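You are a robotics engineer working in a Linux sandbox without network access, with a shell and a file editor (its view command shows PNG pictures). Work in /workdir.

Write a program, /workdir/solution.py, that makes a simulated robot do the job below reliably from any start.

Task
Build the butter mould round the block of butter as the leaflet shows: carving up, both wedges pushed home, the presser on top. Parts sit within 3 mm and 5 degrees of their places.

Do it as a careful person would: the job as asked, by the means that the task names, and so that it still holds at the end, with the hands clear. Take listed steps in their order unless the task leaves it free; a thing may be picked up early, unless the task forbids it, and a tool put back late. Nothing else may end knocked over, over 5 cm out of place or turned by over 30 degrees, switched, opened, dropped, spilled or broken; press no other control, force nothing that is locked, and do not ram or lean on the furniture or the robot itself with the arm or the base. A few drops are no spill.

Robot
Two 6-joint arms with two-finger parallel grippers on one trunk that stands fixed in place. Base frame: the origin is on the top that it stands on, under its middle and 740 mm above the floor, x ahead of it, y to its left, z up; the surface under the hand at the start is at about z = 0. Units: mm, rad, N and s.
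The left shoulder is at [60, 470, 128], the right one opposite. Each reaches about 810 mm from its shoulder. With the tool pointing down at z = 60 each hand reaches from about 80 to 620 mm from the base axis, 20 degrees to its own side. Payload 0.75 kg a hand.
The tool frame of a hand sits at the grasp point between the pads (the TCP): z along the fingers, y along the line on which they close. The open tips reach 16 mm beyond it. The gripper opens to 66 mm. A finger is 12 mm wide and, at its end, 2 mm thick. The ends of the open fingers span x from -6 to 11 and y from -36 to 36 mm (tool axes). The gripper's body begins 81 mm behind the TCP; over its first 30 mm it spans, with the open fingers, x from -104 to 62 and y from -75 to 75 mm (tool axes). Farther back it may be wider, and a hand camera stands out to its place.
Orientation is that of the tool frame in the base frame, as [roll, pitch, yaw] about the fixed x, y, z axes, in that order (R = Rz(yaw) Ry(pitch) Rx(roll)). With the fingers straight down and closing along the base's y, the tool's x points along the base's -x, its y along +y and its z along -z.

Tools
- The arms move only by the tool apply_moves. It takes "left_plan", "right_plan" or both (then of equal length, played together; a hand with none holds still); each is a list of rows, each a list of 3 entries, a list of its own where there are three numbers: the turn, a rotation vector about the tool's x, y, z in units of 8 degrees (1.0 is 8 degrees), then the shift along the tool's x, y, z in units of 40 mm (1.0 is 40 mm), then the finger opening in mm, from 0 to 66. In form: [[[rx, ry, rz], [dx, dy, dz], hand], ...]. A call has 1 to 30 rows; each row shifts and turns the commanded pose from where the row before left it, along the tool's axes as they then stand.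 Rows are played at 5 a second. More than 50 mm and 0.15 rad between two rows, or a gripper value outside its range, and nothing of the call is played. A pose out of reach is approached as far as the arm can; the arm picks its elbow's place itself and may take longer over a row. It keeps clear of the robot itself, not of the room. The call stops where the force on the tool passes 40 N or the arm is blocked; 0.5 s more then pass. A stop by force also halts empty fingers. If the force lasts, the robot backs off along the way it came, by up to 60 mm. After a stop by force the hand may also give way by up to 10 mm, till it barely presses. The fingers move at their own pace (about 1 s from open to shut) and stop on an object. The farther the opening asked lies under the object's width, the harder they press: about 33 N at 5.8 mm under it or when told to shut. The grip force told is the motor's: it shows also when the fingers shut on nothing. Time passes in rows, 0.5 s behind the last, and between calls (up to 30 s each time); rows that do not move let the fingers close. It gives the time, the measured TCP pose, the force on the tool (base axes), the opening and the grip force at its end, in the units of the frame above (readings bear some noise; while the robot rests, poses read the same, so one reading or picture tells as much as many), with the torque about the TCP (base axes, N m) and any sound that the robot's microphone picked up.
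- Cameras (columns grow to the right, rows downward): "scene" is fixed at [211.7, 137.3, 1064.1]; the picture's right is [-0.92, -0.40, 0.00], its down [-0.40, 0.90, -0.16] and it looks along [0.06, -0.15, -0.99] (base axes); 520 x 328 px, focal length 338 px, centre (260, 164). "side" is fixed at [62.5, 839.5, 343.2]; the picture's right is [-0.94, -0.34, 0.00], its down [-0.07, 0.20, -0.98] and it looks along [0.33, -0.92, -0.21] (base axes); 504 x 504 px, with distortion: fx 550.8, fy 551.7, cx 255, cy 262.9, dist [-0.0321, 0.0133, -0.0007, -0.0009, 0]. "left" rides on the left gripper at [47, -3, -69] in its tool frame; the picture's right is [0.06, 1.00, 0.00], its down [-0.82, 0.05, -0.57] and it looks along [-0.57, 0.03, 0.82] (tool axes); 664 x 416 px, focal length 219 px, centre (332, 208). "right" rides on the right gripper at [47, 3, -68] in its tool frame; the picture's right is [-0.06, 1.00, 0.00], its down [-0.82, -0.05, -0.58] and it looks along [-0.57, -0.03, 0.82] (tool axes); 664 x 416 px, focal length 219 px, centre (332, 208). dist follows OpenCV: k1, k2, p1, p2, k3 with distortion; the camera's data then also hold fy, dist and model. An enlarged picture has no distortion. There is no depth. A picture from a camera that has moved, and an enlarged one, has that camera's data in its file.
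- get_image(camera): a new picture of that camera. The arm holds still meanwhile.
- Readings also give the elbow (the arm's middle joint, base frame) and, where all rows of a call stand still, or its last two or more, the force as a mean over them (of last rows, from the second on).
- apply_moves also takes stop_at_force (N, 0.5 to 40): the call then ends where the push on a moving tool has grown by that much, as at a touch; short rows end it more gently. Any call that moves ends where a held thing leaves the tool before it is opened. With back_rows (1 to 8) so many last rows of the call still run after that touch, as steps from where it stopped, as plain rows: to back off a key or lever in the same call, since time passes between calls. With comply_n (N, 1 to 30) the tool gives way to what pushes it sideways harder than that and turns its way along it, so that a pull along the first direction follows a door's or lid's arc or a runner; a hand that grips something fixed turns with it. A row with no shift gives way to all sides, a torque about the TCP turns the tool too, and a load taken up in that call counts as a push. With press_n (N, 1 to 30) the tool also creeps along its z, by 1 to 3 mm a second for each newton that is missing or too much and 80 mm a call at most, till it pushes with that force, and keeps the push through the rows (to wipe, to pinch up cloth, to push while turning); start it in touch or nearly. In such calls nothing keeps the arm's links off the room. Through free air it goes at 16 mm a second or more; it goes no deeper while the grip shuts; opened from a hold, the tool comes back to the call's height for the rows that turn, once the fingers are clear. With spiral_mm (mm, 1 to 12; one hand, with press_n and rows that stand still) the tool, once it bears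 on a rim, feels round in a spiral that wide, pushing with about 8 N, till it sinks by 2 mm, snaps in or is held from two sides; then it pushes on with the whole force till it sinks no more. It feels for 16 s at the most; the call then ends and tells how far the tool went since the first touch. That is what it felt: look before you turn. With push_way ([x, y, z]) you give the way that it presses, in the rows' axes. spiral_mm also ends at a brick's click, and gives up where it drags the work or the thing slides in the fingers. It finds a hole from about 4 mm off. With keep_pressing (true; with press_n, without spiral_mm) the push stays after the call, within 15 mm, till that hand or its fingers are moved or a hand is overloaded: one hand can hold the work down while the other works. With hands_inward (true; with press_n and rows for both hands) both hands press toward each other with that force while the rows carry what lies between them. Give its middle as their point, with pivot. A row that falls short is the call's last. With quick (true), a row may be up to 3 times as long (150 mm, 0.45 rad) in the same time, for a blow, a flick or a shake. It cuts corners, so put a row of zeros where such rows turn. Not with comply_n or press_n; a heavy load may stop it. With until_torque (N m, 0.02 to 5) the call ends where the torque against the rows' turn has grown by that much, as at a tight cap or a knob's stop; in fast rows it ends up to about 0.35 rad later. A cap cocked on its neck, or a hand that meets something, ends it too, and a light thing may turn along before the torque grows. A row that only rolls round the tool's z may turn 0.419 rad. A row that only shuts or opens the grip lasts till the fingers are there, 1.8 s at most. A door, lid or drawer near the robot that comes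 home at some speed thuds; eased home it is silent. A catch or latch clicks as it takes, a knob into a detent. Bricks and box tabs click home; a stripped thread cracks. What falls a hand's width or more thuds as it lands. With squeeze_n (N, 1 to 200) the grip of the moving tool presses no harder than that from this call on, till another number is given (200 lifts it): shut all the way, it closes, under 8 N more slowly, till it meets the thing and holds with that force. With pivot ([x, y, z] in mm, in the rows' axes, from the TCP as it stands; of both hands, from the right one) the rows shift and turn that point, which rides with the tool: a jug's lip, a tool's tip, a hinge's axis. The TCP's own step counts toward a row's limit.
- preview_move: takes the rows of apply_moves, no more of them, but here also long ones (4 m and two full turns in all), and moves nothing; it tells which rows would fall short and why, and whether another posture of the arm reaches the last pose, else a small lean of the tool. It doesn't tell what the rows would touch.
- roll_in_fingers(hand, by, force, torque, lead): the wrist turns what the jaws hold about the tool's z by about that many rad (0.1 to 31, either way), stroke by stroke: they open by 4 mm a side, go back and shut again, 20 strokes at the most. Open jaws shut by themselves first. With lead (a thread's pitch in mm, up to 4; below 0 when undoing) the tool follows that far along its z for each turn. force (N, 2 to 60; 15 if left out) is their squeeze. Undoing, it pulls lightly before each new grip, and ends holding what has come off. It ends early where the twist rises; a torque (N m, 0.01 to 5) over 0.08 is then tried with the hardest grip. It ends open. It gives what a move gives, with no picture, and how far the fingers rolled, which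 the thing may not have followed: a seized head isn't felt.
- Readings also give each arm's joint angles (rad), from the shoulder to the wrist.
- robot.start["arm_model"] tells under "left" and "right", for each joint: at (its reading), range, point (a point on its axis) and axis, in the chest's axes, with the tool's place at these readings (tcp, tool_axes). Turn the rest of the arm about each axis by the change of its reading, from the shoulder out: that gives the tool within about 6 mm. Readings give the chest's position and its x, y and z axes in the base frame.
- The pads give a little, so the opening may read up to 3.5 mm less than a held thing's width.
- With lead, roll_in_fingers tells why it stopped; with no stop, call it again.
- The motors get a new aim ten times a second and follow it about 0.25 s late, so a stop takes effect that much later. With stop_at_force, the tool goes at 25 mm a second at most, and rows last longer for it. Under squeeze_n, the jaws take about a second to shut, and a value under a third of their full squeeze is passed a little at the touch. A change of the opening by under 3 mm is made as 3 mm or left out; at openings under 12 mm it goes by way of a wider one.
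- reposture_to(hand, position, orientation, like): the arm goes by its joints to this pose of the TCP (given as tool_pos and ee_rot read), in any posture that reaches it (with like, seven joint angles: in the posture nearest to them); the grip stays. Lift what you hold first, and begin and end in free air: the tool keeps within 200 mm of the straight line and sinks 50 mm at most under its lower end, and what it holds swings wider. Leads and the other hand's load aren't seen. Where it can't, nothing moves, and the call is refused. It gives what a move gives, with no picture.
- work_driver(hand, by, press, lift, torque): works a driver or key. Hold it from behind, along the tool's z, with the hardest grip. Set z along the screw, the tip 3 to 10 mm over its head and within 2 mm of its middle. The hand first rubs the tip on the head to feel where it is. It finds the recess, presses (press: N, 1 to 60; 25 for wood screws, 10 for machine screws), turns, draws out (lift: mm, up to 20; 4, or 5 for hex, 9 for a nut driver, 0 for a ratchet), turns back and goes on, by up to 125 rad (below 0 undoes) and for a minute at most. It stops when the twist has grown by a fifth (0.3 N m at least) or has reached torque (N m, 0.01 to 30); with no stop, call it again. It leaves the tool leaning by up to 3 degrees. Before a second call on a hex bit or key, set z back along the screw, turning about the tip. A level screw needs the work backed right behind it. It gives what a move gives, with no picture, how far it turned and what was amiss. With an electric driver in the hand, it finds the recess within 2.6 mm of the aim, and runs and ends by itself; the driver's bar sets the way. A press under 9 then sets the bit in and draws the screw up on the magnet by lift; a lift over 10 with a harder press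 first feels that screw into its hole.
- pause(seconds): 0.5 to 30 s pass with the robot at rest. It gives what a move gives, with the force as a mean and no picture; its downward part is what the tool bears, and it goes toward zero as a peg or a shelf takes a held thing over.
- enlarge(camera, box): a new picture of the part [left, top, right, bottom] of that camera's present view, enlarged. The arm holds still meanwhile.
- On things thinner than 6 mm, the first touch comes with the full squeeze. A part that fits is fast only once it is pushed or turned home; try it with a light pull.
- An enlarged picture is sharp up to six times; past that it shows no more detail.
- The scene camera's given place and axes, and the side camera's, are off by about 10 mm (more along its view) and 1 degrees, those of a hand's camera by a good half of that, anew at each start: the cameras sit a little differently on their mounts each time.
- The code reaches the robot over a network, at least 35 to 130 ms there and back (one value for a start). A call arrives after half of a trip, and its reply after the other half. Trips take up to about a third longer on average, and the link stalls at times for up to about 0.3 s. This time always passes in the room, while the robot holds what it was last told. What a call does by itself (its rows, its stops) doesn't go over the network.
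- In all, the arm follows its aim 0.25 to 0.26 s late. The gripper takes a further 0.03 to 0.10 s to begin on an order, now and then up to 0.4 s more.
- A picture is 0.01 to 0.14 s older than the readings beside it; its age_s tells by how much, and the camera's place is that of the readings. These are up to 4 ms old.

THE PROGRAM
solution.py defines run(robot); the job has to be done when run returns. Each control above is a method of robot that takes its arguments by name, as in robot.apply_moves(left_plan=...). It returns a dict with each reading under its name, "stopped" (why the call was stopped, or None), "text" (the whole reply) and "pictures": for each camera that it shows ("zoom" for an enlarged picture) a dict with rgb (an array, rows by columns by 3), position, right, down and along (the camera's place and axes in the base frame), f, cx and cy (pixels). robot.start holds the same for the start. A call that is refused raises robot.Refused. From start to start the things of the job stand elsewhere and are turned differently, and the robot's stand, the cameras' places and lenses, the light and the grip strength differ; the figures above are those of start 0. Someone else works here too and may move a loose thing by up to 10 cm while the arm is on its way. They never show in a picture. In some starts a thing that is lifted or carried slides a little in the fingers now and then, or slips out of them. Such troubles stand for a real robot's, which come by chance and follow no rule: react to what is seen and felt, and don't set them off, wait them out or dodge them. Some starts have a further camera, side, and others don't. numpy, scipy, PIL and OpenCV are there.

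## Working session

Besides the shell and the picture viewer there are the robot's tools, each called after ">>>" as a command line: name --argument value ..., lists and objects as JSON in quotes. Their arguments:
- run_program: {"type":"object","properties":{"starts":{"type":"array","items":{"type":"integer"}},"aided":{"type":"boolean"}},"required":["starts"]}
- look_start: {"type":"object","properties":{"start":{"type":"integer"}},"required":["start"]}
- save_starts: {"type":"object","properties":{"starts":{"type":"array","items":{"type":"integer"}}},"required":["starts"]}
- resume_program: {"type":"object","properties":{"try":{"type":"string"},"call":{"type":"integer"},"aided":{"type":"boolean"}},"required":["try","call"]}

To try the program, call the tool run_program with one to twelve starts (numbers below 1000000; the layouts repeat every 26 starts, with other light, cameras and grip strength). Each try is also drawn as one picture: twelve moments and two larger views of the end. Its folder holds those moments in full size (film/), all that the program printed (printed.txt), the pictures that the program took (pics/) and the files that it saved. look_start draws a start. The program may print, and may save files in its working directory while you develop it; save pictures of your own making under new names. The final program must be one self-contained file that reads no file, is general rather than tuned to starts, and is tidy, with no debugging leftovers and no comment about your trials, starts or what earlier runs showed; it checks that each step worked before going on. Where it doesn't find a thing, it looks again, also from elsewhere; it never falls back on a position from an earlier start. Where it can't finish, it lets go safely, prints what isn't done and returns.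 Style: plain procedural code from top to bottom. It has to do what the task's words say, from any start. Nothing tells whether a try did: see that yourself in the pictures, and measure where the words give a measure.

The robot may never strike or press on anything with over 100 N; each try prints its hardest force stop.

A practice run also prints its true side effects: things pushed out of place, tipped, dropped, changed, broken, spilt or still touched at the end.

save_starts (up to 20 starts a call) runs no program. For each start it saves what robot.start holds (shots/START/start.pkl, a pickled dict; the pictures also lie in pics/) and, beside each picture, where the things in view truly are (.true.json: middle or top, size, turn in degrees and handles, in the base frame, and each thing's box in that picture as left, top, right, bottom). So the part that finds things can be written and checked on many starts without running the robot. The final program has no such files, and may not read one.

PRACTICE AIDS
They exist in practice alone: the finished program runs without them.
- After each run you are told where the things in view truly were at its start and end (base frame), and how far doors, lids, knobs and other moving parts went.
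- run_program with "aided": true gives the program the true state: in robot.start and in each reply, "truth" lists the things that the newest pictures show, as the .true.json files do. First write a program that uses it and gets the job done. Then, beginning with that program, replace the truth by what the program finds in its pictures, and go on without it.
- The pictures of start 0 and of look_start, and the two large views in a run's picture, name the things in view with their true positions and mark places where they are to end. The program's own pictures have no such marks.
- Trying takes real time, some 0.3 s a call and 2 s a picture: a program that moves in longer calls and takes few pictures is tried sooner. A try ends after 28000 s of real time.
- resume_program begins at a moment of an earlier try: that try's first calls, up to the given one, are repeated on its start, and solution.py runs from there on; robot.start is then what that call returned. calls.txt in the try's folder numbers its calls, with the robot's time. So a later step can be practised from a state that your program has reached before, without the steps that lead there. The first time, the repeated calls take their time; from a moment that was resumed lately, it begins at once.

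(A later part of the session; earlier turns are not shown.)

```bash
cd /workdir && cat src/30_vision* src/40_motion*
```

```text
# ---------------------------------------------------------------- fitting the models to pictures

TABLE_TOP = 1.0
# Brightness and two colour differences, from the logarithms of red, green and blue.
TINTS = np.array([[1 / 3, 1 / 3, 1 / 3], [0.9, 0, -0.9], [-0.6, 1.2, -0.6]])
STUFFS = list(COLOUR)
LOG_COLOUR = np.log([COLOUR[stuff] for stuff in STUFFS])


def project(view, points):
    """Pixels and depths of points of the world."""
    local = carry(inv(world(view['camera'])), points)
    return view['f'] * local[..., :2] / np.maximum(local[..., 2:], 1) + view['centre'], local[..., 2]


def rays(view, pixels):
    local = np.c_[(pixels - view['centre']) / view['f'], np.ones(len(pixels))]
    return local @ world(view['camera'])[:3, :3].T


def inside(view, pixels, border=0):
    size = np.array(view['rgb'].shape[1::-1])
    return np.all((pixels > border) & (pixels < size - border), -1)


def cast(view, pixels, names=NODES):
    """Depth, surface normal and stuff that the models show at these pixels."""
    eye, way = world(view['camera'])[:3, 3], rays(view, pixels)
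    depth = (TABLE_TOP - eye[2]) / np.minimum(way[:, 2], -1e-3)
    normal = np.tile([0, 0, 1.0], (len(way), 1))
    stuff = np.full(len(way), STUFFS.index('table'))
    length = norm(way, axis=1)
    for name in names:
        pose = world(name)
        start, local = carry(inv(pose), eye), way @ pose[:3, :3]
        for solid in NODES[name]['solids']:
            to_middle = solid['middle'] - start
            near = np.flatnonzero((local @ to_middle / length) ** 2 > to_middle @ to_middle - solid['radius'] ** 2)
            if not len(near):
                continue
            slope = local[near] @ solid['normals'].T + 1e-12
            reach = (solid['offsets'] - solid['normals'] @ start) / slope
            entries = np.where(slope < 0, reach, -1e9)
            entry = entries.max(1)
            hit = (entry < np.where(slope < 0, 1e9, reach).min(1)) & (entry > 0) & (entry < depth[near])
            depth[near[hit]] = entry[hit]
            normal[near[hit]] = solid['normals'][entries[hit].argmax(1)] @ pose[:3, :3].T
            stuff[near[hit]] = STUFFS.index(solid['stuff'])
    return depth, normal, stuff


def edge_marks(view, names, spacing=7):
    """Points on the edges of these nodes that should show, with the change of colour across them."""
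    rows = []
    for number, name in enumerate(names):
        edges, pose = np.concatenate([solid['edges'] for solid in NODES[name]['solids']]), world(name)
        ends, depth = project(view, carry(pose, edges))
        length = norm(ends[:, 1] - ends[:, 0], axis=1)
        count = (np.clip(np.round(length / spacing), length > 2.5, 150) * (depth.max(1) > 15)).astype(int)
        edge = np.repeat(np.arange(len(edges)), count)
        share = (np.arange(len(edge)) - (np.cumsum(count) - count)[edge] + 0.5) / count[edge]
        run = edges[edge, 1] - edges[edge, 0]
        point = edges[edge, 0] + run * share[:, None]
        pixel, depth = project(view, carry(pose, point))
        along = project(view, carry(pose, point + 1e-4 * run))[0] - pixel
        along /= norm(along, axis=1, keepdims=True) + 1e-12
        row = np.c_[point, pixel, -along[:, 1], along[:, 0], depth, np.full(len(edge), number)]
        rows.append(row[(depth > 15) & inside(view, pixel, 6)])
    rows = np.concatenate(rows)
    pixel, across, depth = rows[:, 3:5], rows[:, 5:7], rows[:, 7]
    probes = [pixel + step * across for step in (-0.25, 0.25, -2.5, 2.5)]
    reach, normal, stuff = [a.reshape(4, len(rows), *a.shape[1:]) for a in cast(view, np.concatenate(probes))]
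    spot = rays(view, pixel) * depth[:, None]
    touches = np.array([abs(np.sum(normal[k] * (rays(view, probes[k]) * reach[k][:, None] - spot), 1)) < 0.05
                        for k in (0, 1)])
    in_sight = touches.any(0) & (touches | (reach[:2] > depth)).all(0)
    in_sight &= reach[:2].max(0) > depth * (1 - 2 / view['f']) - 0.4
    shows = (np.sum(normal[0] * normal[1], 1) < 0.8) | (stuff[0] != stuff[1])
    shows |= ~touches.all(0) & (abs(reach[0] - reach[1]) > 2)
    shade = LOG_COLOUR[stuff] + 0.45 * np.clip(normal[..., 2:], 0, 1)
    alone = (abs(shade[2:] - shade[:2]).max(2) < np.maximum(0.6 * abs(shade[1] - shade[0]).max(1), 0.15)).all(0)
    black = stuff[:2] == STUFFS.index('black')
    change = (shade[1] - shade[0]) @ TINTS.T
    change[black.any(0), 1:] = 0
    keep = in_sight & shows & alone & ~black.all(0)
    return dict(names=names, point=rows[keep, :3], across=across[keep], node=rows[keep, 8].astype(int),
                change=change[keep], plain=(stuff[0] != stuff[1])[keep])


def marks_in_world(marks):
    poses = np.array([world(name) for name in marks['names']])[marks['node']]
    return np.einsum('nij,nj->ni', poses[:, :3, :3], marks['point']) + poses[:, :3, 3]


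def edge_strength(slope, change):
    """How well a slope of the tints agrees with the expected change of colour."""
    size = norm(change, axis=-1)
    agreeing = np.sum(slope * change, -1) / (size + 1e-9)
    return np.where(size > 0.2, np.maximum(agreeing, -0.25 * agreeing), 0.7 * abs(slope[..., 0]))


def find_edges(view, marks, spread):
    """For each mark the nearest good edge of the picture, and how far it can be trusted."""
    pixel, across = project(view, marks_in_world(marks))[0], marks['across']
    if not len(pixel):
        return pixel, np.zeros(0)
    offsets = np.arange(-int(2.5 * spread) - 4, int(2.5 * spread) + 5)
    profile = 0
    for step in range(-2, 3):
        start = pixel + step * across[:, ::-1] * (1, -1) - 0.5
        grid = (start[:, None] + offsets[:, None] * across[:, None]).astype(np.float32)
        profile += cv2.remap(view['rgb'], grid, None, cv2.INTER_LINEAR, borderMode=cv2.BORDER_REPLICATE) / 5
    level = cv2.blur(profile, (9, 1)) + 12
    slope = cv2.filter2D(profile, -1, np.array([[-0.25, -0.5, 0, 0.5, 0.25]]))
    strength = edge_strength((slope / level) @ TINTS.T, marks['change'][:, None])
    peak = np.zeros(strength.shape, bool)
    peak[:, 2:-2] = (strength[:, 2:-2] > strength[:, 1:-3]) & (strength[:, 2:-2] >= strength[:, 3:-1])
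    merit = peak * strength ** 2 / (strength ** 2 + 0.07 ** 2) * np.exp(-0.5 * (offsets / (spread + 0.7)) ** 2)
    each, best = np.arange(len(pixel)), np.clip(merit.argmax(1), 2, len(offsets) - 3)
    strength = edge_strength((slope / level[each, best][:, None]) @ TINTS.T, marks['change'][:, None])
    before, top, after = (strength[each, best + k] for k in (-1, 0, 1))
    offset = offsets[best] + np.clip(0.5 * (before - after) / np.minimum(before - 2 * top + after, -1e-6), -1, 1)
    return pixel + offset[:, None] * across, (merit.max(1) > 0) * top ** 2 / (top ** 2 + 0.07 ** 2)


def sensitivity(view, marks, free):
    """By how many pixels each mark moves across its edge as each free node shifts and turns."""
    camera, points = world(view['camera']), marks_in_world(marks)
    local = carry(inv(camera), points)
    pull = np.c_[marks['across'], -np.sum(marks['across'] * local[:, :2], 1) / local[:, 2]]
    pull = pull * view['f'] / local[:, 2:] @ camera[:3, :3].T
    columns = []
    for name in free:
        sign = np.array([rides_on(seen, name) for seen in marks['names']], float) - rides_on(view['camera'], name)
        pose = world(name)
        own = pull @ pose[:3, :3]
        columns.append(sign[marks['node'], None] * np.c_[own, np.cross(carry(inv(pose), points), own)])
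    return np.hstack(columns)


def fit(sights, free, spreads=(6, 4, 2.5, 1.5, 1), expected=None):
    """Move the free nodes till the models lie on the pictures' edges.

    sights lists (view, names of the nodes to fit in it); free gives each node's leeway round its
    expected pose, as six standard deviations or as a covariance. Returns, for each name, the share of its
    edges found; a missing edge counts less where it has the same stuff on both sides.
    """
    expected = {name: NODES[name]['pose'] for name in free} | (expected or {})
    stiffness = inv(block_diag(*[each if np.ndim(each) == 2 else np.diag(each) ** 2 for each in free.values()]))
    for spread in spreads:
        found = []
        for view, names in sights:
            marks = view['marks'] = edge_marks(view, names)
            found.append((view, marks) + find_edges(view, marks, spread))
        for narrowing in (0.8, 0.55, 0.35):
            strain = np.concatenate([to_steps(inv(expected[name]) @ NODES[name]['pose']) for name in free])
            matrix, drive = stiffness.copy(), -stiffness @ strain
            for view, marks, edge, trust in found:
                miss = np.sum((edge - project(view, marks_in_world(marks))[0]) * marks['across'], 1)
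                weight = trust / (1 + (miss / max(0.7, spread * narrowing)) ** 2) ** 2 / (1 + 0.3 * spread) ** 2
                slopes = sensitivity(view, marks, free)
                matrix += slopes.T * weight @ slopes
                drive += slopes.T * weight @ miss
                marks['good'] = (abs(miss) < 1.2) & (trust > 0.25)
            for name, steps in zip(free, np.linalg.solve(matrix, drive).reshape(-1, 6)):
                NODES[name]['pose'] = NODES[name]['pose'] @ from_steps(steps)
    tally = {}
    for view, marks, _, _ in found:
        counts = np.c_[marks['good'], np.where(marks['good'] | marks['plain'], 1, 0.4)]
        view['share'] = counts[:, 0].sum() / (counts[:, 1].sum() + 5)
        for number, name in enumerate(marks['names']):
            for key in (name, 'all'):
                tally[key] = tally.get(key, (0, 5)) + counts[marks['node'] == number].sum(0)
    return {name: good / count for name, (good, count) in tally.items()}


def steps_grid(**ranges):
    """All combinations of small motions; each axis is given as (extent, spacing)."""
    axes = []
    for axis in ('x', 'y', 'z', 'rx', 'ry', 'rz'):
        extent, spacing = ranges.get(axis, (0, 1))
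        axes.append(np.arange(-round(extent / spacing), round(extent / spacing) + 1) * spacing)
    return np.stack(np.meshgrid(*axes), -1).reshape(-1, 6).astype(float)


def best_motion(sights, pivot, steps, blur_mm):
    """Of the given motions about the pivot, the one that best lays the models on the edges."""
    score, turns = np.zeros(len(steps)), Rotation.from_rotvec(steps[:, 3:]).as_matrix()
    for view, names in sights:
        marks = edge_marks(view, names, 10)
        if not len(marks['node']):
            continue
        some = RANDOM.permutation(len(marks['node']))[:200]
        points, across = marks_in_world(marks)[some], marks['across'][some].astype(np.float32)
        blur = np.clip(blur_mm * view['f'] / np.median(project(view, points)[1]), 1, 12)
        tints = (np.log(cv2.GaussianBlur(view['rgb'], (0, 0), blur) + 12) @ TINTS.T).astype(np.float32)
        slopes = [cv2.Sobel(tints, -1, dx, 1 - dx, scale=0.3 * blur) for dx in (1, 0)]
        local = carry(inv(pivot), points)
        for some_steps in np.array_split(np.arange(len(steps)), len(steps) // 2000 + 1):
            tried = local @ turns[some_steps].transpose(0, 2, 1) + steps[some_steps, None, :3]
            pixel = (project(view, carry(pivot, tried))[0] - 0.5).astype(np.float32)
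            right, down = (cv2.remap(slope, pixel, None, cv2.INTER_NEAREST) for slope in slopes)
            strength = edge_strength(right * across[:, :1] + down * across[:, 1:], marks['change'][some])
            strength = np.maximum(strength - norm(right * across[:, 1:] - down * across[:, :1], axis=-1), 0)
            score[some_steps] += np.sum(strength / (strength + 0.25), 1)
    return pivot @ from_steps(steps[np.argmax(score - 1e-6 * norm(steps, axis=1))]) @ inv(pivot)


# ---------------------------------------------------------------- moving an arm

# q: the joints as read. aim: where the last order would leave them in free air. side: the way each joint
# last moved. errors: what the six readings and the shoulder's place are off by, and spread: the covariance
# of that. bias: how the true tool pose is turned and shifted beyond that, where the hand now is.
ARM = {hand: dict(side=np.zeros(6), opening=66, load=None, mishaps=0, errors=np.zeros(9), bias=np.eye(4),
                  spread=np.diag([0.015, 0.02, 0.02, 0.04, 0.04, 0.04, 5, 5, 1]) ** 2) for hand in HANDS}
LINK = {}
# The parts that may lie any way up; and those that have to be looked for, with the pose last known.
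FALLEN, LOST = set(), {}
# How far a hand may be from where even a well known arm puts it.
HAND_LEEWAY = np.array([2.5, 2.5, 2.5, 0.012, 0.012, 0.012])


class Trouble(Exception):
    """A step did not work."""


def model_pose(hand, q, errors):
    return shift(*errors[6:]) @ tool_at(hand, q + errors[:6])


def true_pose(hand, q):
    tool, bias = model_pose(hand, q, ARM[hand]['errors']), ARM[hand]['bias']
    return frame(bias[:3, :3] @ tool[:3, :3], tool[:3, 3] + bias[:3, 3])


def reach(hand, tool):
    """Joint readings at which the hand truly has this pose, or None."""
    bias, errors = ARM[hand]['bias'], ARM[hand]['errors']
    q = joints_for(hand, frame(bias[:3, :3].T @ tool[:3, :3], tool[:3, 3] - bias[:3, 3] - errors[6:]))
    if q is None or np.any(q - errors[:6] < JOINT_LOW) or np.any(q - errors[:6] > JOINT_HIGH):
        return None
    return q - errors[:6]


def hand_doubt(hand):
    """How each error of the arm moves the hand where it now is, and the covariance of the hand's pose."""
    arm = ARM[hand]
    back = inv(model_pose(hand, arm['q'], arm['errors']))
    slopes = np.transpose([to_steps(back @ model_pose(hand, arm['q'], arm['errors'] + step)) * 1e4
                           for step in np.eye(9) / 1e4])
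    return slopes, slopes @ arm['spread'] @ slopes.T + np.diag(HAND_LEEWAY ** 2)


def learn(hand, lasting):
    """Take over the hand's pose as the cameras saw it: for this place, or also as a lesson on the arm's errors."""
    arm, seen = ARM[hand], world(hand)
    if lasting:
        slopes, doubt = hand_doubt(hand)
        gain = arm['spread'] @ slopes.T @ inv(doubt)
        arm['errors'] = arm['errors'] + gain @ to_steps(inv(model_pose(hand, arm['q'], arm['errors'])) @ seen)
        arm['spread'] = arm['spread'] - gain @ slopes @ arm['spread']
    tool = model_pose(hand, arm['q'], arm['errors'])
    arm['bias'] = frame(seen[:3, :3] @ tool[:3, :3].T, seen[:3, 3] - tool[:3, 3])


def note(reply):
    """Take over the readings of a reply."""
    for hand in HANDS:
        if hand + '_tool_pos' in reply:
            arm = ARM[hand]
            arm['q'], arm['gap'] = np.delete(reply[hand + '_joint angles'], 2), reply[hand + '_finger_gap']
            arm['force'] = np.array(reply[hand + '_wrist_force'])
            put(hand, None, true_pose(hand, arm['q']), GRIPPER)
            put(hand + ' finger 1', hand, shift(y=arm['gap'] / 2), FINGER)
            put(hand + ' finger 2', hand, shift(y=-arm['gap'] / 2), mirrored(FINGER, 1, -1)[len(FINGER):])


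def order_for(hand, q, side):
    """The pose to command so that the joints come to rest at q, allowing for sag and friction."""
    upper, lower = np.sin(q[1] + 0.2), np.sin(q[1] + q[2])
    sag = np.array([0, 18 * upper + 12 * lower, 9.5 * lower, 0, 0, 0])
    play = np.array([3.6, 2.8, 2, 2.8, 2.3, 5]) + 0.4 * abs(sag)
    return tool_at(hand, q + (side * play - sag) / 1000)


def lose(part):
    LOST[part] = world(part)
    attach(part, None, NOWHERE)


def holds(hand):
    return -4.5 < ARM[hand]['gap'] - ARM[hand]['grasp']['width'] < 2.5


def drive(hand, path, pace=1.0, **options):
    """Take the arm through a list of joint angles. Returns why it was stopped, or None."""
    arm = ARM[hand]
    orders = [order_for(hand, arm['aim'], arm['side'])]
    for q in path:
        moves = ((q - arm['aim']) * arm['side'] > 0) | (abs(q - arm['aim']) > 0.002)
        arm['side'] = np.where(moves, np.sign(q - arm['aim']), arm['side'])
        arm['aim'] = np.where(moves, q, arm['aim'])
        orders += between(orders[-1], order_for(hand, arm['aim'], arm['side']), 48 * pace, 0.145 * pace)
    rows = []
    for before, after in zip(orders, orders[1:] + orders[-1:]):
        steps = to_steps(inv(before) @ after)
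        rows.append([(steps[3:] / np.radians(8)).tolist(), (steps[:3] / 40).tolist(), arm['opening']])
    for some in np.array_split(np.arange(len(rows)), len(rows) // 30 + 1):
        reply = LINK['robot'].apply_moves(**{hand + '_plan': [rows[k] for k in some]}, **options)
        note(reply)
        stopped = reply['stopped'] or next((key for key in reply if 'out of reach' in key), None)
        empty = [each for each in HANDS if ARM[each]['load']
                 and (not holds(each) or each == hand and 'left the tool' in str(stopped))]
        if stopped or empty:
            arm.update(aim=arm['q'], side=np.zeros(6))
        for each in empty:
            part, ARM[each]['load'] = ARM[each]['load'], None
            lose(part)
            raise Trouble(f'the {kind(part)} slipped out of the {each} hand')
        if stopped:
            return stopped
    return None


def straight(hand, start, goal, mm=8):
    """Joint angles along the straight way between two tool poses, or None if it leaves the reach."""
    path = [reach(hand, tool) for tool in between(start, goal, mm, mm / 200)]
    if any(q is None for q in path) or abs(np.diff(path + path[-1:], axis=0)).max() > 0.5:
        return None
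    return path


def aimed(hand):
    """The true pose that the hand is heading for."""
    return true_pose(hand, ARM[hand]['aim'])


def push_to(hand, goal, mm=8, **options):
    """Aim the hand at a pose along a straight line, even if something holds it back."""
    path = straight(hand, aimed(hand), goal, mm)
    if path is None:
        raise Trouble(f'the {hand} hand cannot reach that far')
    return drive(hand, path, **options)


def miss_of(hand, goal):
    """Points that matter, in the tool's axes: the foot of its load, or the jaws. And how far they are off."""
    points = oblong(-8, 8, -30, 30, 13)
    if ARM[hand]['load']:
        points = carry(inv(world(hand)) @ world(ARM[hand]['load']), foot_of(ARM[hand]['load']))
    return points, carry(world(hand), points) - carry(goal, points)


def allow_for(hand, points, miss):
    """Put a miss down to errors of the joints, so that the next move makes up for it. Each joint that
    moves brings in a small error of its own, so as few of them are used as will do."""
    q = ARM[hand]['q']
    moved = [carry(true_pose(hand, q + step), points) - carry(true_pose(hand, q), points) for step in np.eye(6) / 1e3]
    slopes, miss = (np.array(moved) * (1, 1, 0.5)).reshape(6, -1).T * 1e3, (miss * (1, 1, 0.5)).ravel()
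    options = []
    for used in itertools.product((0, 1), repeat=6):
        some = slopes * used
        error = np.linalg.solve(some.T @ some + 4e3 * np.eye(6), some.T @ miss)
        options.append((norm(miss - some @ error) ** 2 + norm(0.002 * some) ** 2 + 4e3 * error @ error, error))
    error = min(options, key=lambda option: option[0])[1]
    ARM[hand]['aim'] = ARM[hand]['aim'] + 0.85 * error
    return error.any()


def go_to(hand, goal, mm=12, within=1.5):
    """Bring the hand to a pose through free air, in a straight line, and correct what it falls short."""
    for tries_left in range(5, -1, -1):
        stopped = push_to(hand, goal, mm)
        points, miss = miss_of(hand, goal)
        if stopped or norm(miss.mean(0)) > 9:
            raise Trouble(f'the {hand} hand met something')
        if norm(miss * (1, 1, 0.5), axis=1).max() < within or not tries_left or not allow_for(hand, points, miss):
            return


def set_fingers(hand, opening, **options):
    ARM[hand]['opening'] = float(opening)
    drive(hand, [], **options)


# ---------------------------------------------------------------- keeping clear

def box_points(box, spacing):
    """Points over the surface of a box."""
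    axes = [np.linspace(low, high, int((high - low) / spacing) + 2) for low, high in np.reshape(box, (3, 2))]
    points = np.stack(np.meshgrid(*axes), -1).reshape(-1, 3)
    return points[np.any((points == points.min(0)) | (points == points.max(0)), 1)]


def finger_points():
    rings = np.concatenate([np.linspace(low, high, count, endpoint=False) for low, high, count
                            in zip(FINGER_OUTLINES, FINGER_OUTLINES[1:], (7, 3, 2))])
    return np.r_[rings, (rings + np.roll(rings, 1, 1)) / 2].reshape(-1, 3)


FINGER_POINTS = finger_points()
BODY_POINTS = np.concatenate([box_points(box, 35) for box in GRIPPER_BOXES])
# The robot's own post, the far end of its working space, and the round feet of its arms.
FIXED_BOXES = [(np.eye(4), box) for box in ((-50, 50, -50, 50, 0, 40), (-25, 25, -25, 25, 0, 1100),
                                            (770, 900, -1500, 1500, 0, 500))]
FIXED_BOXES += [(shift(*SHOULDER[hand][:2]) @ rot_z(turn), box)
                for hand in HANDS for turn in np.radians(range(0, 180, 30))
                for box in ((-112, 112, -30, 30, 0, 87), (-58, 58, -15, 15, 0, 160))]


def jaw_points(opening):
    finger = FINGER_POINTS + (0, opening / 2, 0)
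    return np.r_[finger, finger * (1, -1, 1)]


def hand_points(opening):
    return np.r_[jaw_points(opening)[::2], BODY_POINTS]


def thing_points(name, pose):
    return carry(pose, np.concatenate([box_points(box, 15) for box in BOXES[kind(name)]]))


def hand_boxes(tool, opening):
    boxes = list(GRIPPER_BOXES)
    for points in np.split(FINGER_POINTS[:len(FINGER_POINTS) // 2], 4):
        low, high = points.min(0) + (0, opening / 2, -6), points.max(0) + (2, opening / 2 + 2, 0)
        boxes += [(low[0], high[0], y0, y1, low[2], high[2]) for y0, y1 in ((low[1], high[1]), (-high[1], -low[1]))]
    return [(tool, box) for box in boxes]


def arm_boxes(hand, q):
    elbow, wrist, _ = arm_links(hand, q)
    boxes = []
    for start, end in ((SHOULDER[hand], elbow), (elbow, wrist)):
        way = end - start
        pose = shift(*start) @ rot_z(np.arctan2(way[1], way[0])) @ rot_y(np.arctan2(norm(way[:2]), way[2]))
        boxes.append((pose, (-45, 45, -50, 50, -30, norm(way) + 35)))
    return boxes


def thing_boxes(names):
    return [(world(name), box) for name in names for box in BOXES[kind(name)]]


def surroundings(hand, leave_out=(), other_arm=True):
    """All that this hand has to keep clear of, as (pose, box)."""
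    boxes = list(FIXED_BOXES)
    names = things()
    if other_arm:
        other = OTHER[hand]
        boxes += arm_boxes(other, ARM[other]['q']) + hand_boxes(world(other), ARM[other]['gap'])
        names += things(other)
    return boxes + thing_boxes(name for name in names if name not in leave_out)


def distance_to(boxes, points):
    """For each row of points, the least distance to the boxes."""
    least = np.full(len(points), 1e3)
    middle = points.mean(1)
    radius = norm(points - middle[:, None], axis=2).max()
    for pose, box in boxes:
        low, high = np.array(box[::2]), np.array(box[1::2])
        centre, half = carry(pose, (low + high) / 2), (high - low) / 2
        near = norm(np.maximum(abs((middle - centre) @ pose[:3, :3]) - half, 0), axis=1) < radius + 60
        if near.any():
            out = abs((points[near] - centre) @ pose[:3, :3]) - half
            distance = np.sqrt(np.sum(np.maximum(out, 0) ** 2, 2)) + np.minimum(out.max(2), 0)
            least[near] = np.minimum(least[near], distance.min(1))
    return least


def clearance(hand, path, points, boxes, table=True):
    """For each posture, the room left round the arm and round these points of its tool."""
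    outline = np.array([carry(true_pose(hand, q), points) for q in path])
    limbs = np.array([np.linspace(*arm_links(hand, q)[:2], 7) for q in path])
    room = np.minimum(distance_to(boxes, outline), distance_to(boxes, limbs) - 45)
    return np.minimum(room, outline[..., 2].min(1)) if table else room


def joint_line(start, goal, step=0.03):
    count = int(np.max(abs(goal - start) * (1, 1, 0.8, 0.5, 0.6, 0.3)) / step) + 1
    return list(np.linspace(start, goal, count + 1)[1:])


def find_route(hand, goal):
    """Postures that lead from here to the goal with room to spare, or None."""
    arm = ARM[hand]
    points = hand_points(arm['gap'])
    if arm['load']:
        points = np.r_[points, thing_points(arm['load'], inv(world(hand)) @ world(arm['load']))]
    boxes, start = surroundings(hand), arm['q']
    ends = np.array([start, goal])
    room_at_ends = np.minimum(clearance(hand, ends, points, boxes), 25) - 2

    def is_free(a, b):
        """The wanted room is 25 mm, less only near the two ends."""
        line = np.array(joint_line(a, b))
        wanted = np.minimum((room_at_ends + 45 * norm(line[:, None] - ends, axis=2)).min(1), 25)
        return all(np.all(clearance(hand, line[k::4], points, boxes) > wanted[k::4])
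                   for k in range(min(4, len(line))))

    trees = [[[start]], [[goal]]]
    for attempt in range(400):
        grown, other = trees[attempt % 2], trees[1 - attempt % 2]
        way = grown[0]
        if attempt:
            if attempt < 7 or RANDOM.random() < 0.5:
                way = grown[-1 if attempt < 7 else RANDOM.integers(len(grown))]
                rise = (0, 0, 45) if attempt < 7 else RANDOM.normal((0, 0, 35), 30)
                step = reach(hand, shift(*rise) @ true_pose(hand, way[-1]))
            else:
                target = start + (goal - start) * RANDOM.random()
                target += RANDOM.normal((0, -0.3, 0, 0, 0, 0), (0.3, 0.35, 0.35, 0.15, 0.35, 0.4))
                target = np.clip(target, JOINT_LOW, JOINT_HIGH)
                way = min(grown, key=lambda branch: norm(branch[-1] - target))
                step = way[-1] + (target - way[-1]) * min(1, RANDOM.uniform(0.1, 0.7) / norm(target - way[-1]))
            if step is None or not is_free(way[-1], step):
                continue
            way = way + [step]
            grown.append(way)
        rest = min(other, key=lambda branch: norm(branch[-1] - way[-1]))
        if is_free(way[-1], rest[-1]):
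            stops = (way + rest[::-1])[::-1 if attempt % 2 else 1]
            route = [stops.pop(0)]
            while stops:
                far = next((k for k in range(len(stops) - 1, 0, -1) if is_free(route[-1], stops[k])), 0)
                route.append(stops[far])
                stops = stops[far + 1:]
            return route
    return None


def travel(hand, goal):
    """Take the arm to a posture, round whatever is in the way. Where a row falls short, the way is planned anew."""
    ARM[hand]['bias'] = np.eye(4)
    for _ in range(3):
        route = find_route(hand, goal)
        if route is None:
            raise Trouble(f'no clear way for the {hand} hand')
        path = []
        for start, end in zip(route, route[1:]):
            count = len(joint_line(start, end, 0.04 if ARM[hand]['load'] else 0.055)) + 2
            share = np.arange(1, count + 1) / count
            path += list(start + np.outer(share - 0.1 * np.sin(2 * np.pi * share), end - start))
        stopped = drive(hand, path)
        ARM[hand]['aim'] = ARM[hand]['q']
        if not stopped:
            return
        if 'out of reach' not in stopped:
            break
    raise Trouble(f'the {hand} hand met something')
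```

```bash
cd /workdir && cat src/50_look*
```

```text
# ---------------------------------------------------------------- looking

# Leeways: the likely size of shifts along x, y, z and of turns about them.
GRIP_LEEWAY = (2, 0.5, 2, 0.025, 0.04, 0.015)
SWINGING = (2, 1, 2, 0.1, 0.1, 0.06)
LOOSE = (2, 2, 2, 0.03, 0.02, 0.03)
# The play of a part in its rack or in the mould.
PLAY = {
    'plate': (0.4, 0.4, 0.1, 0.002, 0.002, 0.008), 'butter': (2, 2, 1, 0.01, 0.01, 0.03),
    'side board': (0.3, 0.3, 0.1, 0.02, 0.001, 0.002), 'end board': (0.4, 0.4, 0.1, 0.01, 0.01, 0.01),
    'wedge': (0.7, 1.5, 1, 0.04, 0.02, 0.03), 'tie bar': (0.7, 0.7, 0.2, 0.01, 0.003, 0.01),
    'presser': (1, 1, 1, 0.01, 0.01, 0.01),
}
# The whole view of each hand's camera.
WHOLE = {}


def leeway(name, mm):
    """How far a thing on the table may be from where it is thought to be. The butter may rest on its slab's rim."""
    if name in FALLEN:
        return np.array([1, 1, 1, 0.015, 0.015, 0.015]) * max(mm, 2)
    return (mm, mm, 3, 0.07, 0.04, mm / 80) if name == 'butter' else (mm, mm, 0.05, 0.001, 0.001, mm / 80)


def camera_pose(picture):
    u, _, v = np.linalg.svd(np.transpose([picture['right'], picture['down'], picture['along']]))
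    return frame(u @ v, picture['position'])


def view_of(camera, picture):
    return dict(camera=camera + ' camera', rgb=np.asarray(picture['rgb'], np.float32), f=picture['f'],
                centre=np.array([picture['cx'], picture['cy']]))


def zoom_box(whole, points, margin):
    """The part of a camera's whole view that holds these points, with a margin in mm round them."""
    size = np.array(whole['rgb'].shape[1::-1])
    pixels, depth = project(whole, points)
    border = margin * whole['f'] / np.maximum(depth, 30)[:, None] + 3
    low, high = np.clip((pixels - border).min(0), 0, size), np.clip((pixels + border).max(0), 0, size)
    half = size * np.clip(max((high - low) / size), 1 / 6, 1) / 2
    middle = np.clip((low + high) / 2, half, size - half)
    return np.r_[middle - half, middle + half].round().astype(int).tolist()


def take(camera, points=None, margin=0):
    """A new picture, enlarged round the points if there are any."""
    robot = LINK['robot']
    if points is None:
        return view_of(camera, robot.get_image(camera=camera)['pictures'][camera])
    box = zoom_box(WHOLE[camera], points, margin)
    return view_of(camera, robot.enlarge(camera=camera, box=box)['pictures']['zoom'])


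def lookouts(hand, target, boxes):
    """Postures from which a hand's camera sees a point, at most two from each side."""
    for bearing in np.radians(range(0, 360, 20)):
        for rise in np.radians((30, 48)):
            for distance, lean in itertools.product((250, 310, 380), np.radians((20, 5, 40))):
                facing = shift(*target) @ rot_z(bearing)
                eye = carry(facing, distance * np.array([np.cos(rise), 0, np.sin(rise)]))
                tool = frame((facing @ rot_y(lean) @ rot_x(np.pi))[:3, :3], eye)
                q = reach(hand, tool @ shift(*-NODES[hand + ' camera']['pose'][:3, 3]))
                if q is not None and q[2] > 0.6 and clearance(hand, [q], hand_points(66), boxes)[0] > 35:
                    yield q
                    break


def wake(robot):
    """Read the start, and find out from the fingers how each hand's camera sits."""
    LINK['robot'] = robot
    note(robot.start)
    WHOLE.update({hand: view_of(hand, robot.start['pictures'][hand]) for hand in HANDS})
    put('scene camera', None, camera_pose(robot.start['pictures']['scene']))
    for hand in HANDS:
        arm, camera = ARM[hand], hand + ' camera'
        arm['aim'] = arm['q']
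        put(camera, hand, inv(world(hand)) @ camera_pose(robot.start['pictures'][hand]))
        tips = carry(world(hand), np.array([[0, y, z] for y in (-45, 45) for z in (16, -20)]))
        sights = [(take(hand, tips, 15), [hand + ' finger 1', hand + ' finger 2'])]
        motion = best_motion(sights, world(hand), steps_grid(x=(14, 1.4), y=(14, 1.4), z=(14, 2)), 1.1)
        move_node(camera, inv(motion) @ world(camera))
        fit(sights, {camera: (5, 5, 5, 0.006, 0.006, 0.006)}, (8, 5, 3, 2, 1.5, 1), {camera: NODES[camera]['home']})


def lock_on(hand, view, names, doubt):
    """Shift the hand's supposed pose so that the things roughly match its picture. Returns by how much."""
    middle, eye = corners_of(names).mean(0), world(hand + ' camera')
    way = (middle - eye[:3, 3]) / norm(middle - eye[:3, 3])
    side = np.cross(eye[:3, 1], way)
    pivot = frame(np.c_[side / norm(side), np.cross(way, side) / norm(side), way], middle)
    for extent in (doubt, doubt / 4):
        turn = min(extent / 300, 0.1)
        steps = steps_grid(x=(extent, extent / 7), y=(extent, extent / 7), z=(extent / 2, extent / 2),
                           rz=(turn, turn / 3))
        move_node(hand, inv(best_motion([(view, names)], pivot, steps, extent / 10 + 0.3)) @ world(hand))
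    return norm((carry(world(hand + ' camera') @ inv(eye), middle) - middle) @ pivot[:3, :2])


def find_slip(sights, hand, extents):
    """Shift the supposed place of a hand's load between its fingers so that it matches the pictures."""
    grip, sights = hand + ' grip', [(view, [ARM[hand]['load']]) for view, _ in sights]
    for extent in extents:
        steps = steps_grid(x=(extent, extent / 7), z=(extent, extent / 7), ry=(extent / 45, extent / 450))
        move_node(grip, best_motion(sights, world(grip), steps, extent / 10) @ world(grip))
    steps = steps_grid(x=(2, 1), y=(2, 1), z=(2, 1), rx=(0.21, 0.03))
    move_node(grip, best_motion(sights, world(grip), steps, 0.6) @ world(grip))


def hold_at(hand, part, pose):
    put(hand + ' grip', hand, PAD)
    attach(part, hand + ' grip', pose)


def by_pin(hand):
    return ARM[hand]['load'] and ARM[hand]['grasp']['width'] < 8


def see_hang(hand):
    """Find out how far a hand's load has swung down between the jaws, or rolled round the pin that they hold."""
    part = ARM[hand]['load']
    sights, pad, start, height = [(take(hand), [part])], world(hand) @ PAD, world(part), middle_of(part)[2]
    pin, best = frame(start[:3, :3], pad[:3, 3]), (0.5, start)
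    for swing, roll in itertools.product(range(-60, 61, 12), range(-100, 101, 20) if by_pin(hand) else [0]):
        rolled = pin @ rot_z(np.radians(roll)) @ inv(pin) @ start
        hold_at(hand, part, pad @ rot_y(np.radians(swing)) @ inv(pad) @ rolled)
        if middle_of(part)[2] < height + 10:
            share = fit(sights, {hand + ' grip': SWINGING}, (12, 8, 4, 2, 1.5))[part] - abs(swing) / 1000
            best = max(best, (share, world(part)), key=lambda pair: pair[0])
    hold_at(hand, part, best[1])


def shake(sights, name, node, scatter):
    """Fit one thing again from several starting poses, in case it has settled on the wrong edges."""
    sights, start, fits = [(dict(view), [name]) for view, _ in sights], NODES[node]['pose'], []
    middle = shift(*carry(inv(world(node)), corners_of([name]).mean(0)))
    for size in (0, *[1] * 9):
        NODES[node]['pose'] = start @ middle @ from_steps(size * RANDOM.normal(0, scatter)) @ inv(middle)
        share = fit(sights, {node: scatter}, (4, 2.5, 1.5), {node: start})[name]
        fits.append((share - 0.03 * size, NODES[node]['pose']))
    NODES[node]['pose'] = max(fits, key=lambda pair: pair[0])[1]


def base_of(name):
    """The thing on the table, or the hand, that carries this one."""
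    while NODES[name]['parent'] is not None:
        name = NODES[name]['parent']
    return name


def look(hands, name, doubt, also=None):
    """Fit the hands, a thing and what carries it to new pictures from these hands' cameras.

    doubt is how far off, in mm, the hands may be; also names a further thing to fit.
    Returns whether the pictures show it all as expected.
    """
    base, holder = base_of(name), base_of('butter')
    NODES['butter']['solids'] = butter(ARM[holder]['gap'] if holder in HANDS else 53)
    names = list(dict.fromkeys(things(base) + (things(also) if also else [])))
    free, expected = {hand: hand_doubt(hand)[1] for hand in hands}, {}
    standing = [each for each in names if NODES[each]['parent'] is None]
    for each in names:
        if base_of(each) in HANDS:
            free[NODES[each]['parent']] = SWINGING if by_pin(base_of(each)) else GRIP_LEEWAY
        elif each == name and base == 'bed':
            free[each] = LOOSE
        elif each not in standing:
            free[each], expected[each] = PLAY[kind(each)], NODES[each]['home']
    points, landmarks = corners_of(names), things(also) if also and base in HANDS else list(names)
    if base in HANDS and base not in hands:
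        names += [base + ' finger 1', base + ' finger 2']
    sights = [(take(hand, points, doubt + 8), names) for hand in hands]
    before = {node: NODES[node]['pose'] for node in [*free, *standing]}
    best = (0, before)
    for attempt, scale in enumerate((0.5, 1, 1.6)):
        set_poses(before)
        room = 1
        if attempt or doubt > 5:
            jumps = [lock_on(hand, view, landmarks, max(doubt, 10) * scale) for hand, (view, _) in zip(hands, sights)]
            room = max(3, min(jumps) - 4)
        if attempt and base in HANDS:
            find_slip(sights, base, (45, 12, 3)[2 - attempt:])
        free |= {each: leeway(each, room) for each in standing}
        share = fit(sights, free, expected=before | expected)
        if (name in FALLEN or name not in standing) and share[name] < 0.72 and share['all'] > 0.7:
            node = name if name in free else NODES[name]['parent']
            shake(sights, name, node, free[node])
            share = fit(sights, free, (1.5, 1), before | expected)
        score = min(share[name] + 0.1, *[view['share'] for view, _ in sights])
        if score > best[0]:
            best = (score, {node: NODES[node]['pose'] for node in before})
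        if score > 0.75:
            break
    set_poses(best[1] if best[0] > 0.5 else before)
    for hand in hands:
        learn(hand, standing and base not in FALLEN and doubt > 5 and best[0] > 0.75)
    return best[0] > 0.5
```

```bash
cd /workdir && cat src/70_plan*
```

```text
# ---------------------------------------------------------------- how the parts go together

# For each kind of part, in the leaflet's order:
#   seats    its places on the bed
#   hover    the height over the seat at which it is clear of the whole mould
#   entry    heights over the seat at which it is lined up on its way down
#   slack    how well it has to be lined up
#   press    how far below its seat the hand aims
#   grips    (places along it, heights, turns of the jaws, width between them)
#   squeeze  the grip force
PARTS = {
    'plate': dict(seats=[shift(z=18)], hover=58, entry=(11,), slack=1.2, press=3, squeeze=200,
                  grips=[((0, 15, 30, 42), (8,), (0,), 58)]),
    'butter': dict(seats=[shift(z=33)], hover=45, entry=(5,), slack=1.4, press=0.5, squeeze=5.5,
                   grips=[((0, 6, 12), (33, 24), (0,), 53)]),
    'side board': dict(seats=[turn @ shift(y=36, z=12) for turn in (np.eye(4), HALF_TURN)], hover=105, entry=(70, 10),
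                       slack=1.6, press=3, squeeze=200, grips=[((0, 22, 44), (72,), (0,), 12)]),
    'end board': dict(seats=[shift(x=x, z=18) @ rot_z(np.pi / 2) for x in (-65, 65)], hover=110, entry=(83,),
                      slack=1.5, press=3, squeeze=200, grips=[((0, 11, 22), (68,), (0,), 10)]),
    'wedge': dict(seats=[turn @ shift(y=45, z=18.3) @ rot_x(-0.058) for turn in (np.eye(4), HALF_TURN)], hover=100,
                  entry=(83, 49), slack=1.8, press=3, squeeze=200,
                  grips=[((0,), (87, 58), (0,), 13), ((0,), (87, 50), (90,), 24)]),
    'tie bar': dict(seats=[shift(x=x, z=97) @ rot_z(np.pi / 2) for x in (-80.3, 80.3)], hover=42, entry=(23,),
                    slack=1.2, press=3, squeeze=200, grips=[((0, 12, 24, 38), (8,), (0,), 16)]),
    'presser': dict(seats=[shift(z=77)], hover=55, entry=(23,), slack=0.8, press=0, squeeze=200,
                    grips=[((0,), (47,), (0, 45, 90, 135), 32)]),
}
# The parts that are known to sit right, each with its seat.
SEATED = {}
# The grasps that have been tried: (hand, part, the tool's pose in the part's axes).
TRIED = []


def free_seats(sort):
    return [seat for seat in PARTS[sort]['seats'] if all(apart(seat, taken)[0] > 1 for taken in SEATED.values())]


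def ways_round(part, seat):
    """A side board has its grooves inward; every other part fits both ways round."""
    return [seat] if kind(part) == 'side board' else [seat, seat @ HALF_TURN]


def staleness(hand, part, pose):
    """A cost for being like a grasp that has led to nothing before."""
    return sum(1.5 * np.exp(-(apart(tried, pose)[1] / 0.3) ** 2) for *who, tried in TRIED if who == [hand, part])


def grasps(hand, part):
    """The ways to hold a part, with the tool's pose in the part's axes, the most natural first."""
    found, soft = [], part == 'butter'
    for places, heights, turns, width in PARTS[kind(part)]['grips']:
        places = sorted({sign * place for place in places for sign in (-1, 1)})
        for place, height, turn, flip, lean, cant in itertools.product(
                places, heights, turns, (0, 180), range(-50, 51, 10), range(-12, 13, 6) if soft else [0]):
            pose = shift(x=place, z=height) @ rot_z(np.radians(turn + flip)) @ rot_y(np.radians(lean))
            pose = pose @ rot_x(np.pi + np.radians(cant)) @ inv(PAD)
            cost = (lean / 35) ** 2 + (place / (10 if soft else 45)) ** 2 + (heights[0] - height) / 20 + abs(cant) / 8
            found.append(dict(pose=pose, width=width, cost=cost + staleness(hand, part, pose), rough=False))
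    return sorted(found, key=lambda grasp: grasp['cost'])


def rough_grasps(hand, part):
    """Ways to take a fallen part by whatever of it can be reached, to hand it over or to set it down anew."""
    pose, middle, found = world(part), middle_of(part), []
    for box, axis, flip in itertools.product(BOXES[kind(part)], range(3), (1, -1)):
        low, size = np.array(box[::2]), np.ptp(np.reshape(box, (3, 2)), axis=1)
        closing = flip * pose[:3, axis]
        if size[axis] > 58 or abs(closing[2]) > 0.95:
            continue
        level = np.cross((0, 0, 1), closing) / norm(closing[:2])
        down = frame(np.c_[level, closing, np.cross(level, closing)])
        places = [[extent / 2] if k == axis or extent < 26 else np.linspace(10, extent - 10, int(extent / 55) * 2 + 3)
                  for k, extent in enumerate(size)]
        for spot, lean in itertools.product(carry(pose, low + list(itertools.product(*places))), range(-75, 76, 15)):
            tool = inv(pose) @ shift(*spot) @ down @ rot_y(np.radians(lean)) @ inv(PAD)
            lever = norm((spot - middle)[:2]) / (10 if part == 'butter' else 60)
            cost = 1 + (lean / 35) ** 2 + (closing[2] / 0.6) ** 2 + lever ** 2
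            found.append(dict(pose=tool, width=size[axis], cost=cost + staleness(hand, part, tool), rough=True))
    return found


def cheapest(plans):
    return min(filter(None, plans), key=lambda plan: plan['cost'], default=None)


def opening_for(grasp, room):
    return min(66, grasp['width'] + 2 * room)


def strain(hand, tools, opening, boxes):
    """How awkward these tool poses are for the arm: near its limits or near things. Infinite if impossible."""
    path = [reach(hand, tool) for tool in tools]
    if any(q is None for q in path) or np.ptp(path, axis=0).max() > 1.2:
        return np.inf
    stretch = min(q[2] for q in path)
    limit = min(np.minimum(JOINT_HIGH - q, q - JOINT_LOW).min() for q in path)
    if stretch < 0.5 or limit < 0.07:
        return np.inf
    room = min(clearance(hand, path, jaw_points(opening), boxes, False).min() + 2,
               clearance(hand, path, BODY_POINTS, boxes).min() - 8)
    if room < 4:
        return np.inf
    return (max(0, 12 - room) / 8) ** 2 + (max(0, 0.95 - stretch) / 0.35) ** 2 + (max(0, 0.2 - limit) / 0.15) ** 2


def backed(tool, distance):
    return tool @ shift(z=-distance)


def in_hand(hand):
    return inv(world(hand)) @ world(ARM[hand]['load'])


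def lift_for(part):
    """How far a part has to go straight up to be clear of the things round it."""
    heights = np.arange(25, 150, 5)
    lifted = thing_points(part, world(part)) + np.outer(heights, (0, 0, 1))[:, None]
    room = distance_to(thing_boxes(name for name in things() if name != part), lifted)
    return heights[np.argmax(room > min(17, room.max() - 1))]


def takings(hand, part):
    """The grasps with which this hand can take a part, or the one with which it has it, the cheapest first.

    room is how far each jaw stays from the part on the way in. A roughly held part is lifted till it can swing down.
    """
    if base_of(part) in HANDS:
        return [dict(ARM[hand]['grasp'], pose=inv(in_hand(hand)), cost=0)] if base_of(part) == hand else []
    boxes, clear, found = surroundings(hand, (), False), lift_for(part), []
    for grasp in grasps(hand, part) + (rough_grasps(hand, part) if part in FALLEN else []):
        for room, share, extra in ((11, 1, 0), (5, 1, 2), (5, 0.5, 5))[:2 + grasp['rough']]:
            tool, opening, lift = world(part) @ grasp['pose'], opening_for(grasp, room), clear
            if grasp['rough']:
                lift = max(lift, share * norm(corners_of([part]) - tool[:3, 3], axis=1).max() + 30)
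            sunk = max(1.5 - carry(tool, jaw_points(opening))[:, 2].min(), 0)
            tool = shift(z=sunk) @ tool
            tools = [tool, backed(tool, 25), backed(tool, 55), shift(z=lift) @ tool]
            cost = strain(hand, tools, opening, boxes) if sunk < 3 else np.inf
            if cost < np.inf:
                cost += grasp['cost'] + extra
                found.append(dict(grasp, pose=inv(world(part)) @ tool, cost=cost, room=room, lift=lift))
                break
    return sorted(found, key=lambda grasp: grasp['cost'])


def seatings(hand, part, seat, choices, limit):
    """The ways for this hand to bring a part to a seat, as plans, the cheapest first."""
    boxes, found = surroundings(hand, [part], False), []
    hover = PARTS[kind(part)]['hover']
    for grasp in (grasp for grasp in choices if not grasp['rough']):
        if len(found) >= limit and grasp['cost'] > found[limit - 1]['cost']:
            break
        for way in ways_round(part, seat):
            tool = world('bed') @ way @ grasp['pose']
            tools = [tool, backed(tool, 30), shift(z=hover / 2) @ tool, shift(z=hover) @ tool]
            cost = grasp['cost'] + strain(hand, tools, opening_for(grasp, 4), boxes)
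            if cost < np.inf:
                found.append(dict(cost=cost, part=part, hand=hand, grasp=grasp, seat=way))
        found.sort(key=lambda plan: plan['cost'])
    return found[:limit]


def hands_apart(giving, taking):
    """The room between two hands that hold the same part."""
    boxes = hand_boxes(giving['pose'], giving['width'])
    tools = [backed(taking['pose'], distance) for distance in (0, 20, 45)]
    jaws = distance_to(boxes, np.array([carry(tool, jaw_points(taking['width'])) for tool in tools]))
    bodies = distance_to(boxes, np.array([carry(tool, BODY_POINTS) for tool in tools]))
    return min(jaws.min(), bodies.min() - 15)


def underside(giver, giving, taking):
    """The direction in a part that points down while it changes hands. On its pin it can tilt only a little."""
    if not giving['rough']:
        return np.array([0, 0, -1.0])
    down = giving['pose'][:3, 2] + taking['pose'][:3, 2] + 1e-6
    down /= norm(down)
    if by_pin(giver):
        now = -world(ARM[giver]['load'])[2, :3]
        down = now + (down - now) * min(1, 0.35 / norm(down - now))
    return down / norm(down)


def plan_meeting(giver, part, giving, taking):
    """The best pose in the air for a part to change hands, or None."""
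    taker, best = OTHER[giver], (2, None)
    tilt = Rotation.align_vectors([(0, 0, -1)], [underside(giver, giving, taking)])[0].as_matrix()
    boxes = surroundings(giver, [part], False)
    for x, y, z, turn in itertools.product((200, 300), (0, -90, 90), (110, 170, 230), np.radians(range(0, 360, 30))):
        pose = shift(x, y, z) @ rot_z(turn) @ frame(tilt)
        tool = pose @ giving['pose']
        cost = z / 400 + strain(giver, [tool, backed(tool, 45)], 40, boxes)
        if cost < best[0] and distance_to(boxes, thing_points(part, pose)[None])[0] > 40:
            others = boxes + arm_boxes(giver, reach(giver, tool))
            cost += strain(taker, [pose @ backed(taking['pose'], distance) for distance in (0, 55)], 66, others)
            if cost < best[0]:
                best = (cost, pose)
    return best[1]


def handover_cost(giver, giving, ending):
    """The cost of both grasps, and more where a hand would have to lie nearly level."""
    down = underside(giver, giving, ending['grasp'])
    steepness = min(grasp['pose'][:3, 2] @ down for grasp in (giving, ending['grasp']))
    return 2 + giving['cost'] + ending['cost'] + (max(0.64 - steepness, 0) / 0.15) ** 2


def plan_handover(giver, part, choices, endings):
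    """The best way for one hand to take a part and for the other one to get one of these holds of it, or None."""
    choices = [grasp for grasp in choices if part != 'butter' or not grasp['rough']]
    pairs = sorted(itertools.product(choices[:300], endings[:300]), key=lambda pair: handover_cost(giver, *pair))
    roomy = (pair for pair in pairs[:15000] if hands_apart(pair[0], pair[1]['grasp']) > 5)
    for giving, ending in itertools.islice(roomy, 30):
        meeting = plan_meeting(giver, part, giving, ending['grasp'])
        if meeting is not None:
            return dict(ending, cost=handover_cost(giver, giving, ending), giving=giving, meeting=meeting)
    return None


def plan_regrasp(giver, part, seats, choices):
    """A handover that ends at no seat yet: if it can be, with a hold that lets the giver take the part back for one."""
    taker = OTHER[giver]
    holds = [dict(cost=grasp['cost'], part=part, hand=taker, grasp=grasp, seat=None) for grasp in grasps(taker, part)]
    finals = [plan['grasp'] for seat in seats for plan in seatings(giver, part, seat, grasps(giver, part), 20)]
    useful = [hold for hold in holds if any(hands_apart(hold['grasp'], final) > 10 for final in finals)]
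    return plan_handover(giver, part, choices, useful) or plan_handover(giver, part, choices, holds)


def plan_carry(parts, seats):
    """The best way to bring one of these parts to the hardest of these seats, with one hand or with both."""
    choices = [(hand, part, takings(hand, part)) for hand in HANDS for part in parts]
    choices, best = [choice for choice in choices if choice[2]], []
    for seat in seats:
        plans = [plan for hand, part, found in choices for plan in seatings(hand, part, seat, found, 1)]
        if not plans or min(plan['cost'] for plan in plans) > 5:
            for hand, part, found in choices:
                endings = seatings(OTHER[hand], part, seat, grasps(OTHER[hand], part), 160)
                plans.append(plan_handover(hand, part, found, endings))
        best.append(cheapest(plans))
    if any(best):
        return max(filter(None, best), key=lambda plan: plan['cost'])
    return cheapest(plan_regrasp(hand, part, seats, found) for hand, part, found in choices)


def blind_view(hand, points):
    """What an enlarged picture of these points would be like, without taking it."""
    view = WHOLE[hand]
    box = zoom_box(view, points, 8)
    scale = view['rgb'].shape[1] / (box[2] - box[0])
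    return dict(view, f=view['f'] * scale, centre=(view['centre'] - box[:2]) * scale)


def plan_lookout(hand, part, seat, in_hand):
    """The posture from which the other hand best sees the part go into its seat, or None."""
    helper, entry = OTHER[hand], PARTS[kind(part)]['entry']
    kept = {name: dict(node) for name, node in NODES.items()}
    boxes = surroundings(helper, [part], False)
    for height in (PARTS[kind(part)]['hover'] + 10, 0, entry[-1]):
        tool = shift(z=height) @ world('bed') @ seat @ inv(in_hand)
        boxes += hand_boxes(tool, 40) + [(tool @ in_hand, BOXES[kind(part)][0])]
        if reach(hand, tool) is not None:
            boxes += arm_boxes(hand, reach(hand, tool))
    move_node(hand, tool)
    attach(part, None, tool @ in_hand)
    names = [name for name in things('bed') if name != part] + [part]
    points = corners_of(names)

    def knowledge(each):
        view = blind_view(each, points)
        marks = edge_marks(view, names, 12)
        slopes = sensitivity(view, marks, [part, hand, helper])
        return slopes.T * np.where(norm(marks['change'], axis=1) > 0.2, 1, 0.2) @ slopes

    known = knowledge(hand) + np.diag(np.tile((2 * HAND_LEEWAY) ** -2, 3))
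    best = (np.inf, None)
    for q in lookouts(helper, (tool @ in_hand)[:3, 3] * (0.5, 0.5, 1) + world('bed')[:3, 3] / 2, boxes):
        move_node(helper, true_pose(helper, q))
        doubt = np.diag(inv(known + knowledge(helper)))[:6] @ np.array([1, 1, 1, 50, 50, 50]) ** 2
        if doubt < best[0]:
            best = (doubt, q)
    NODES.update(kept)
    return best[1]
```

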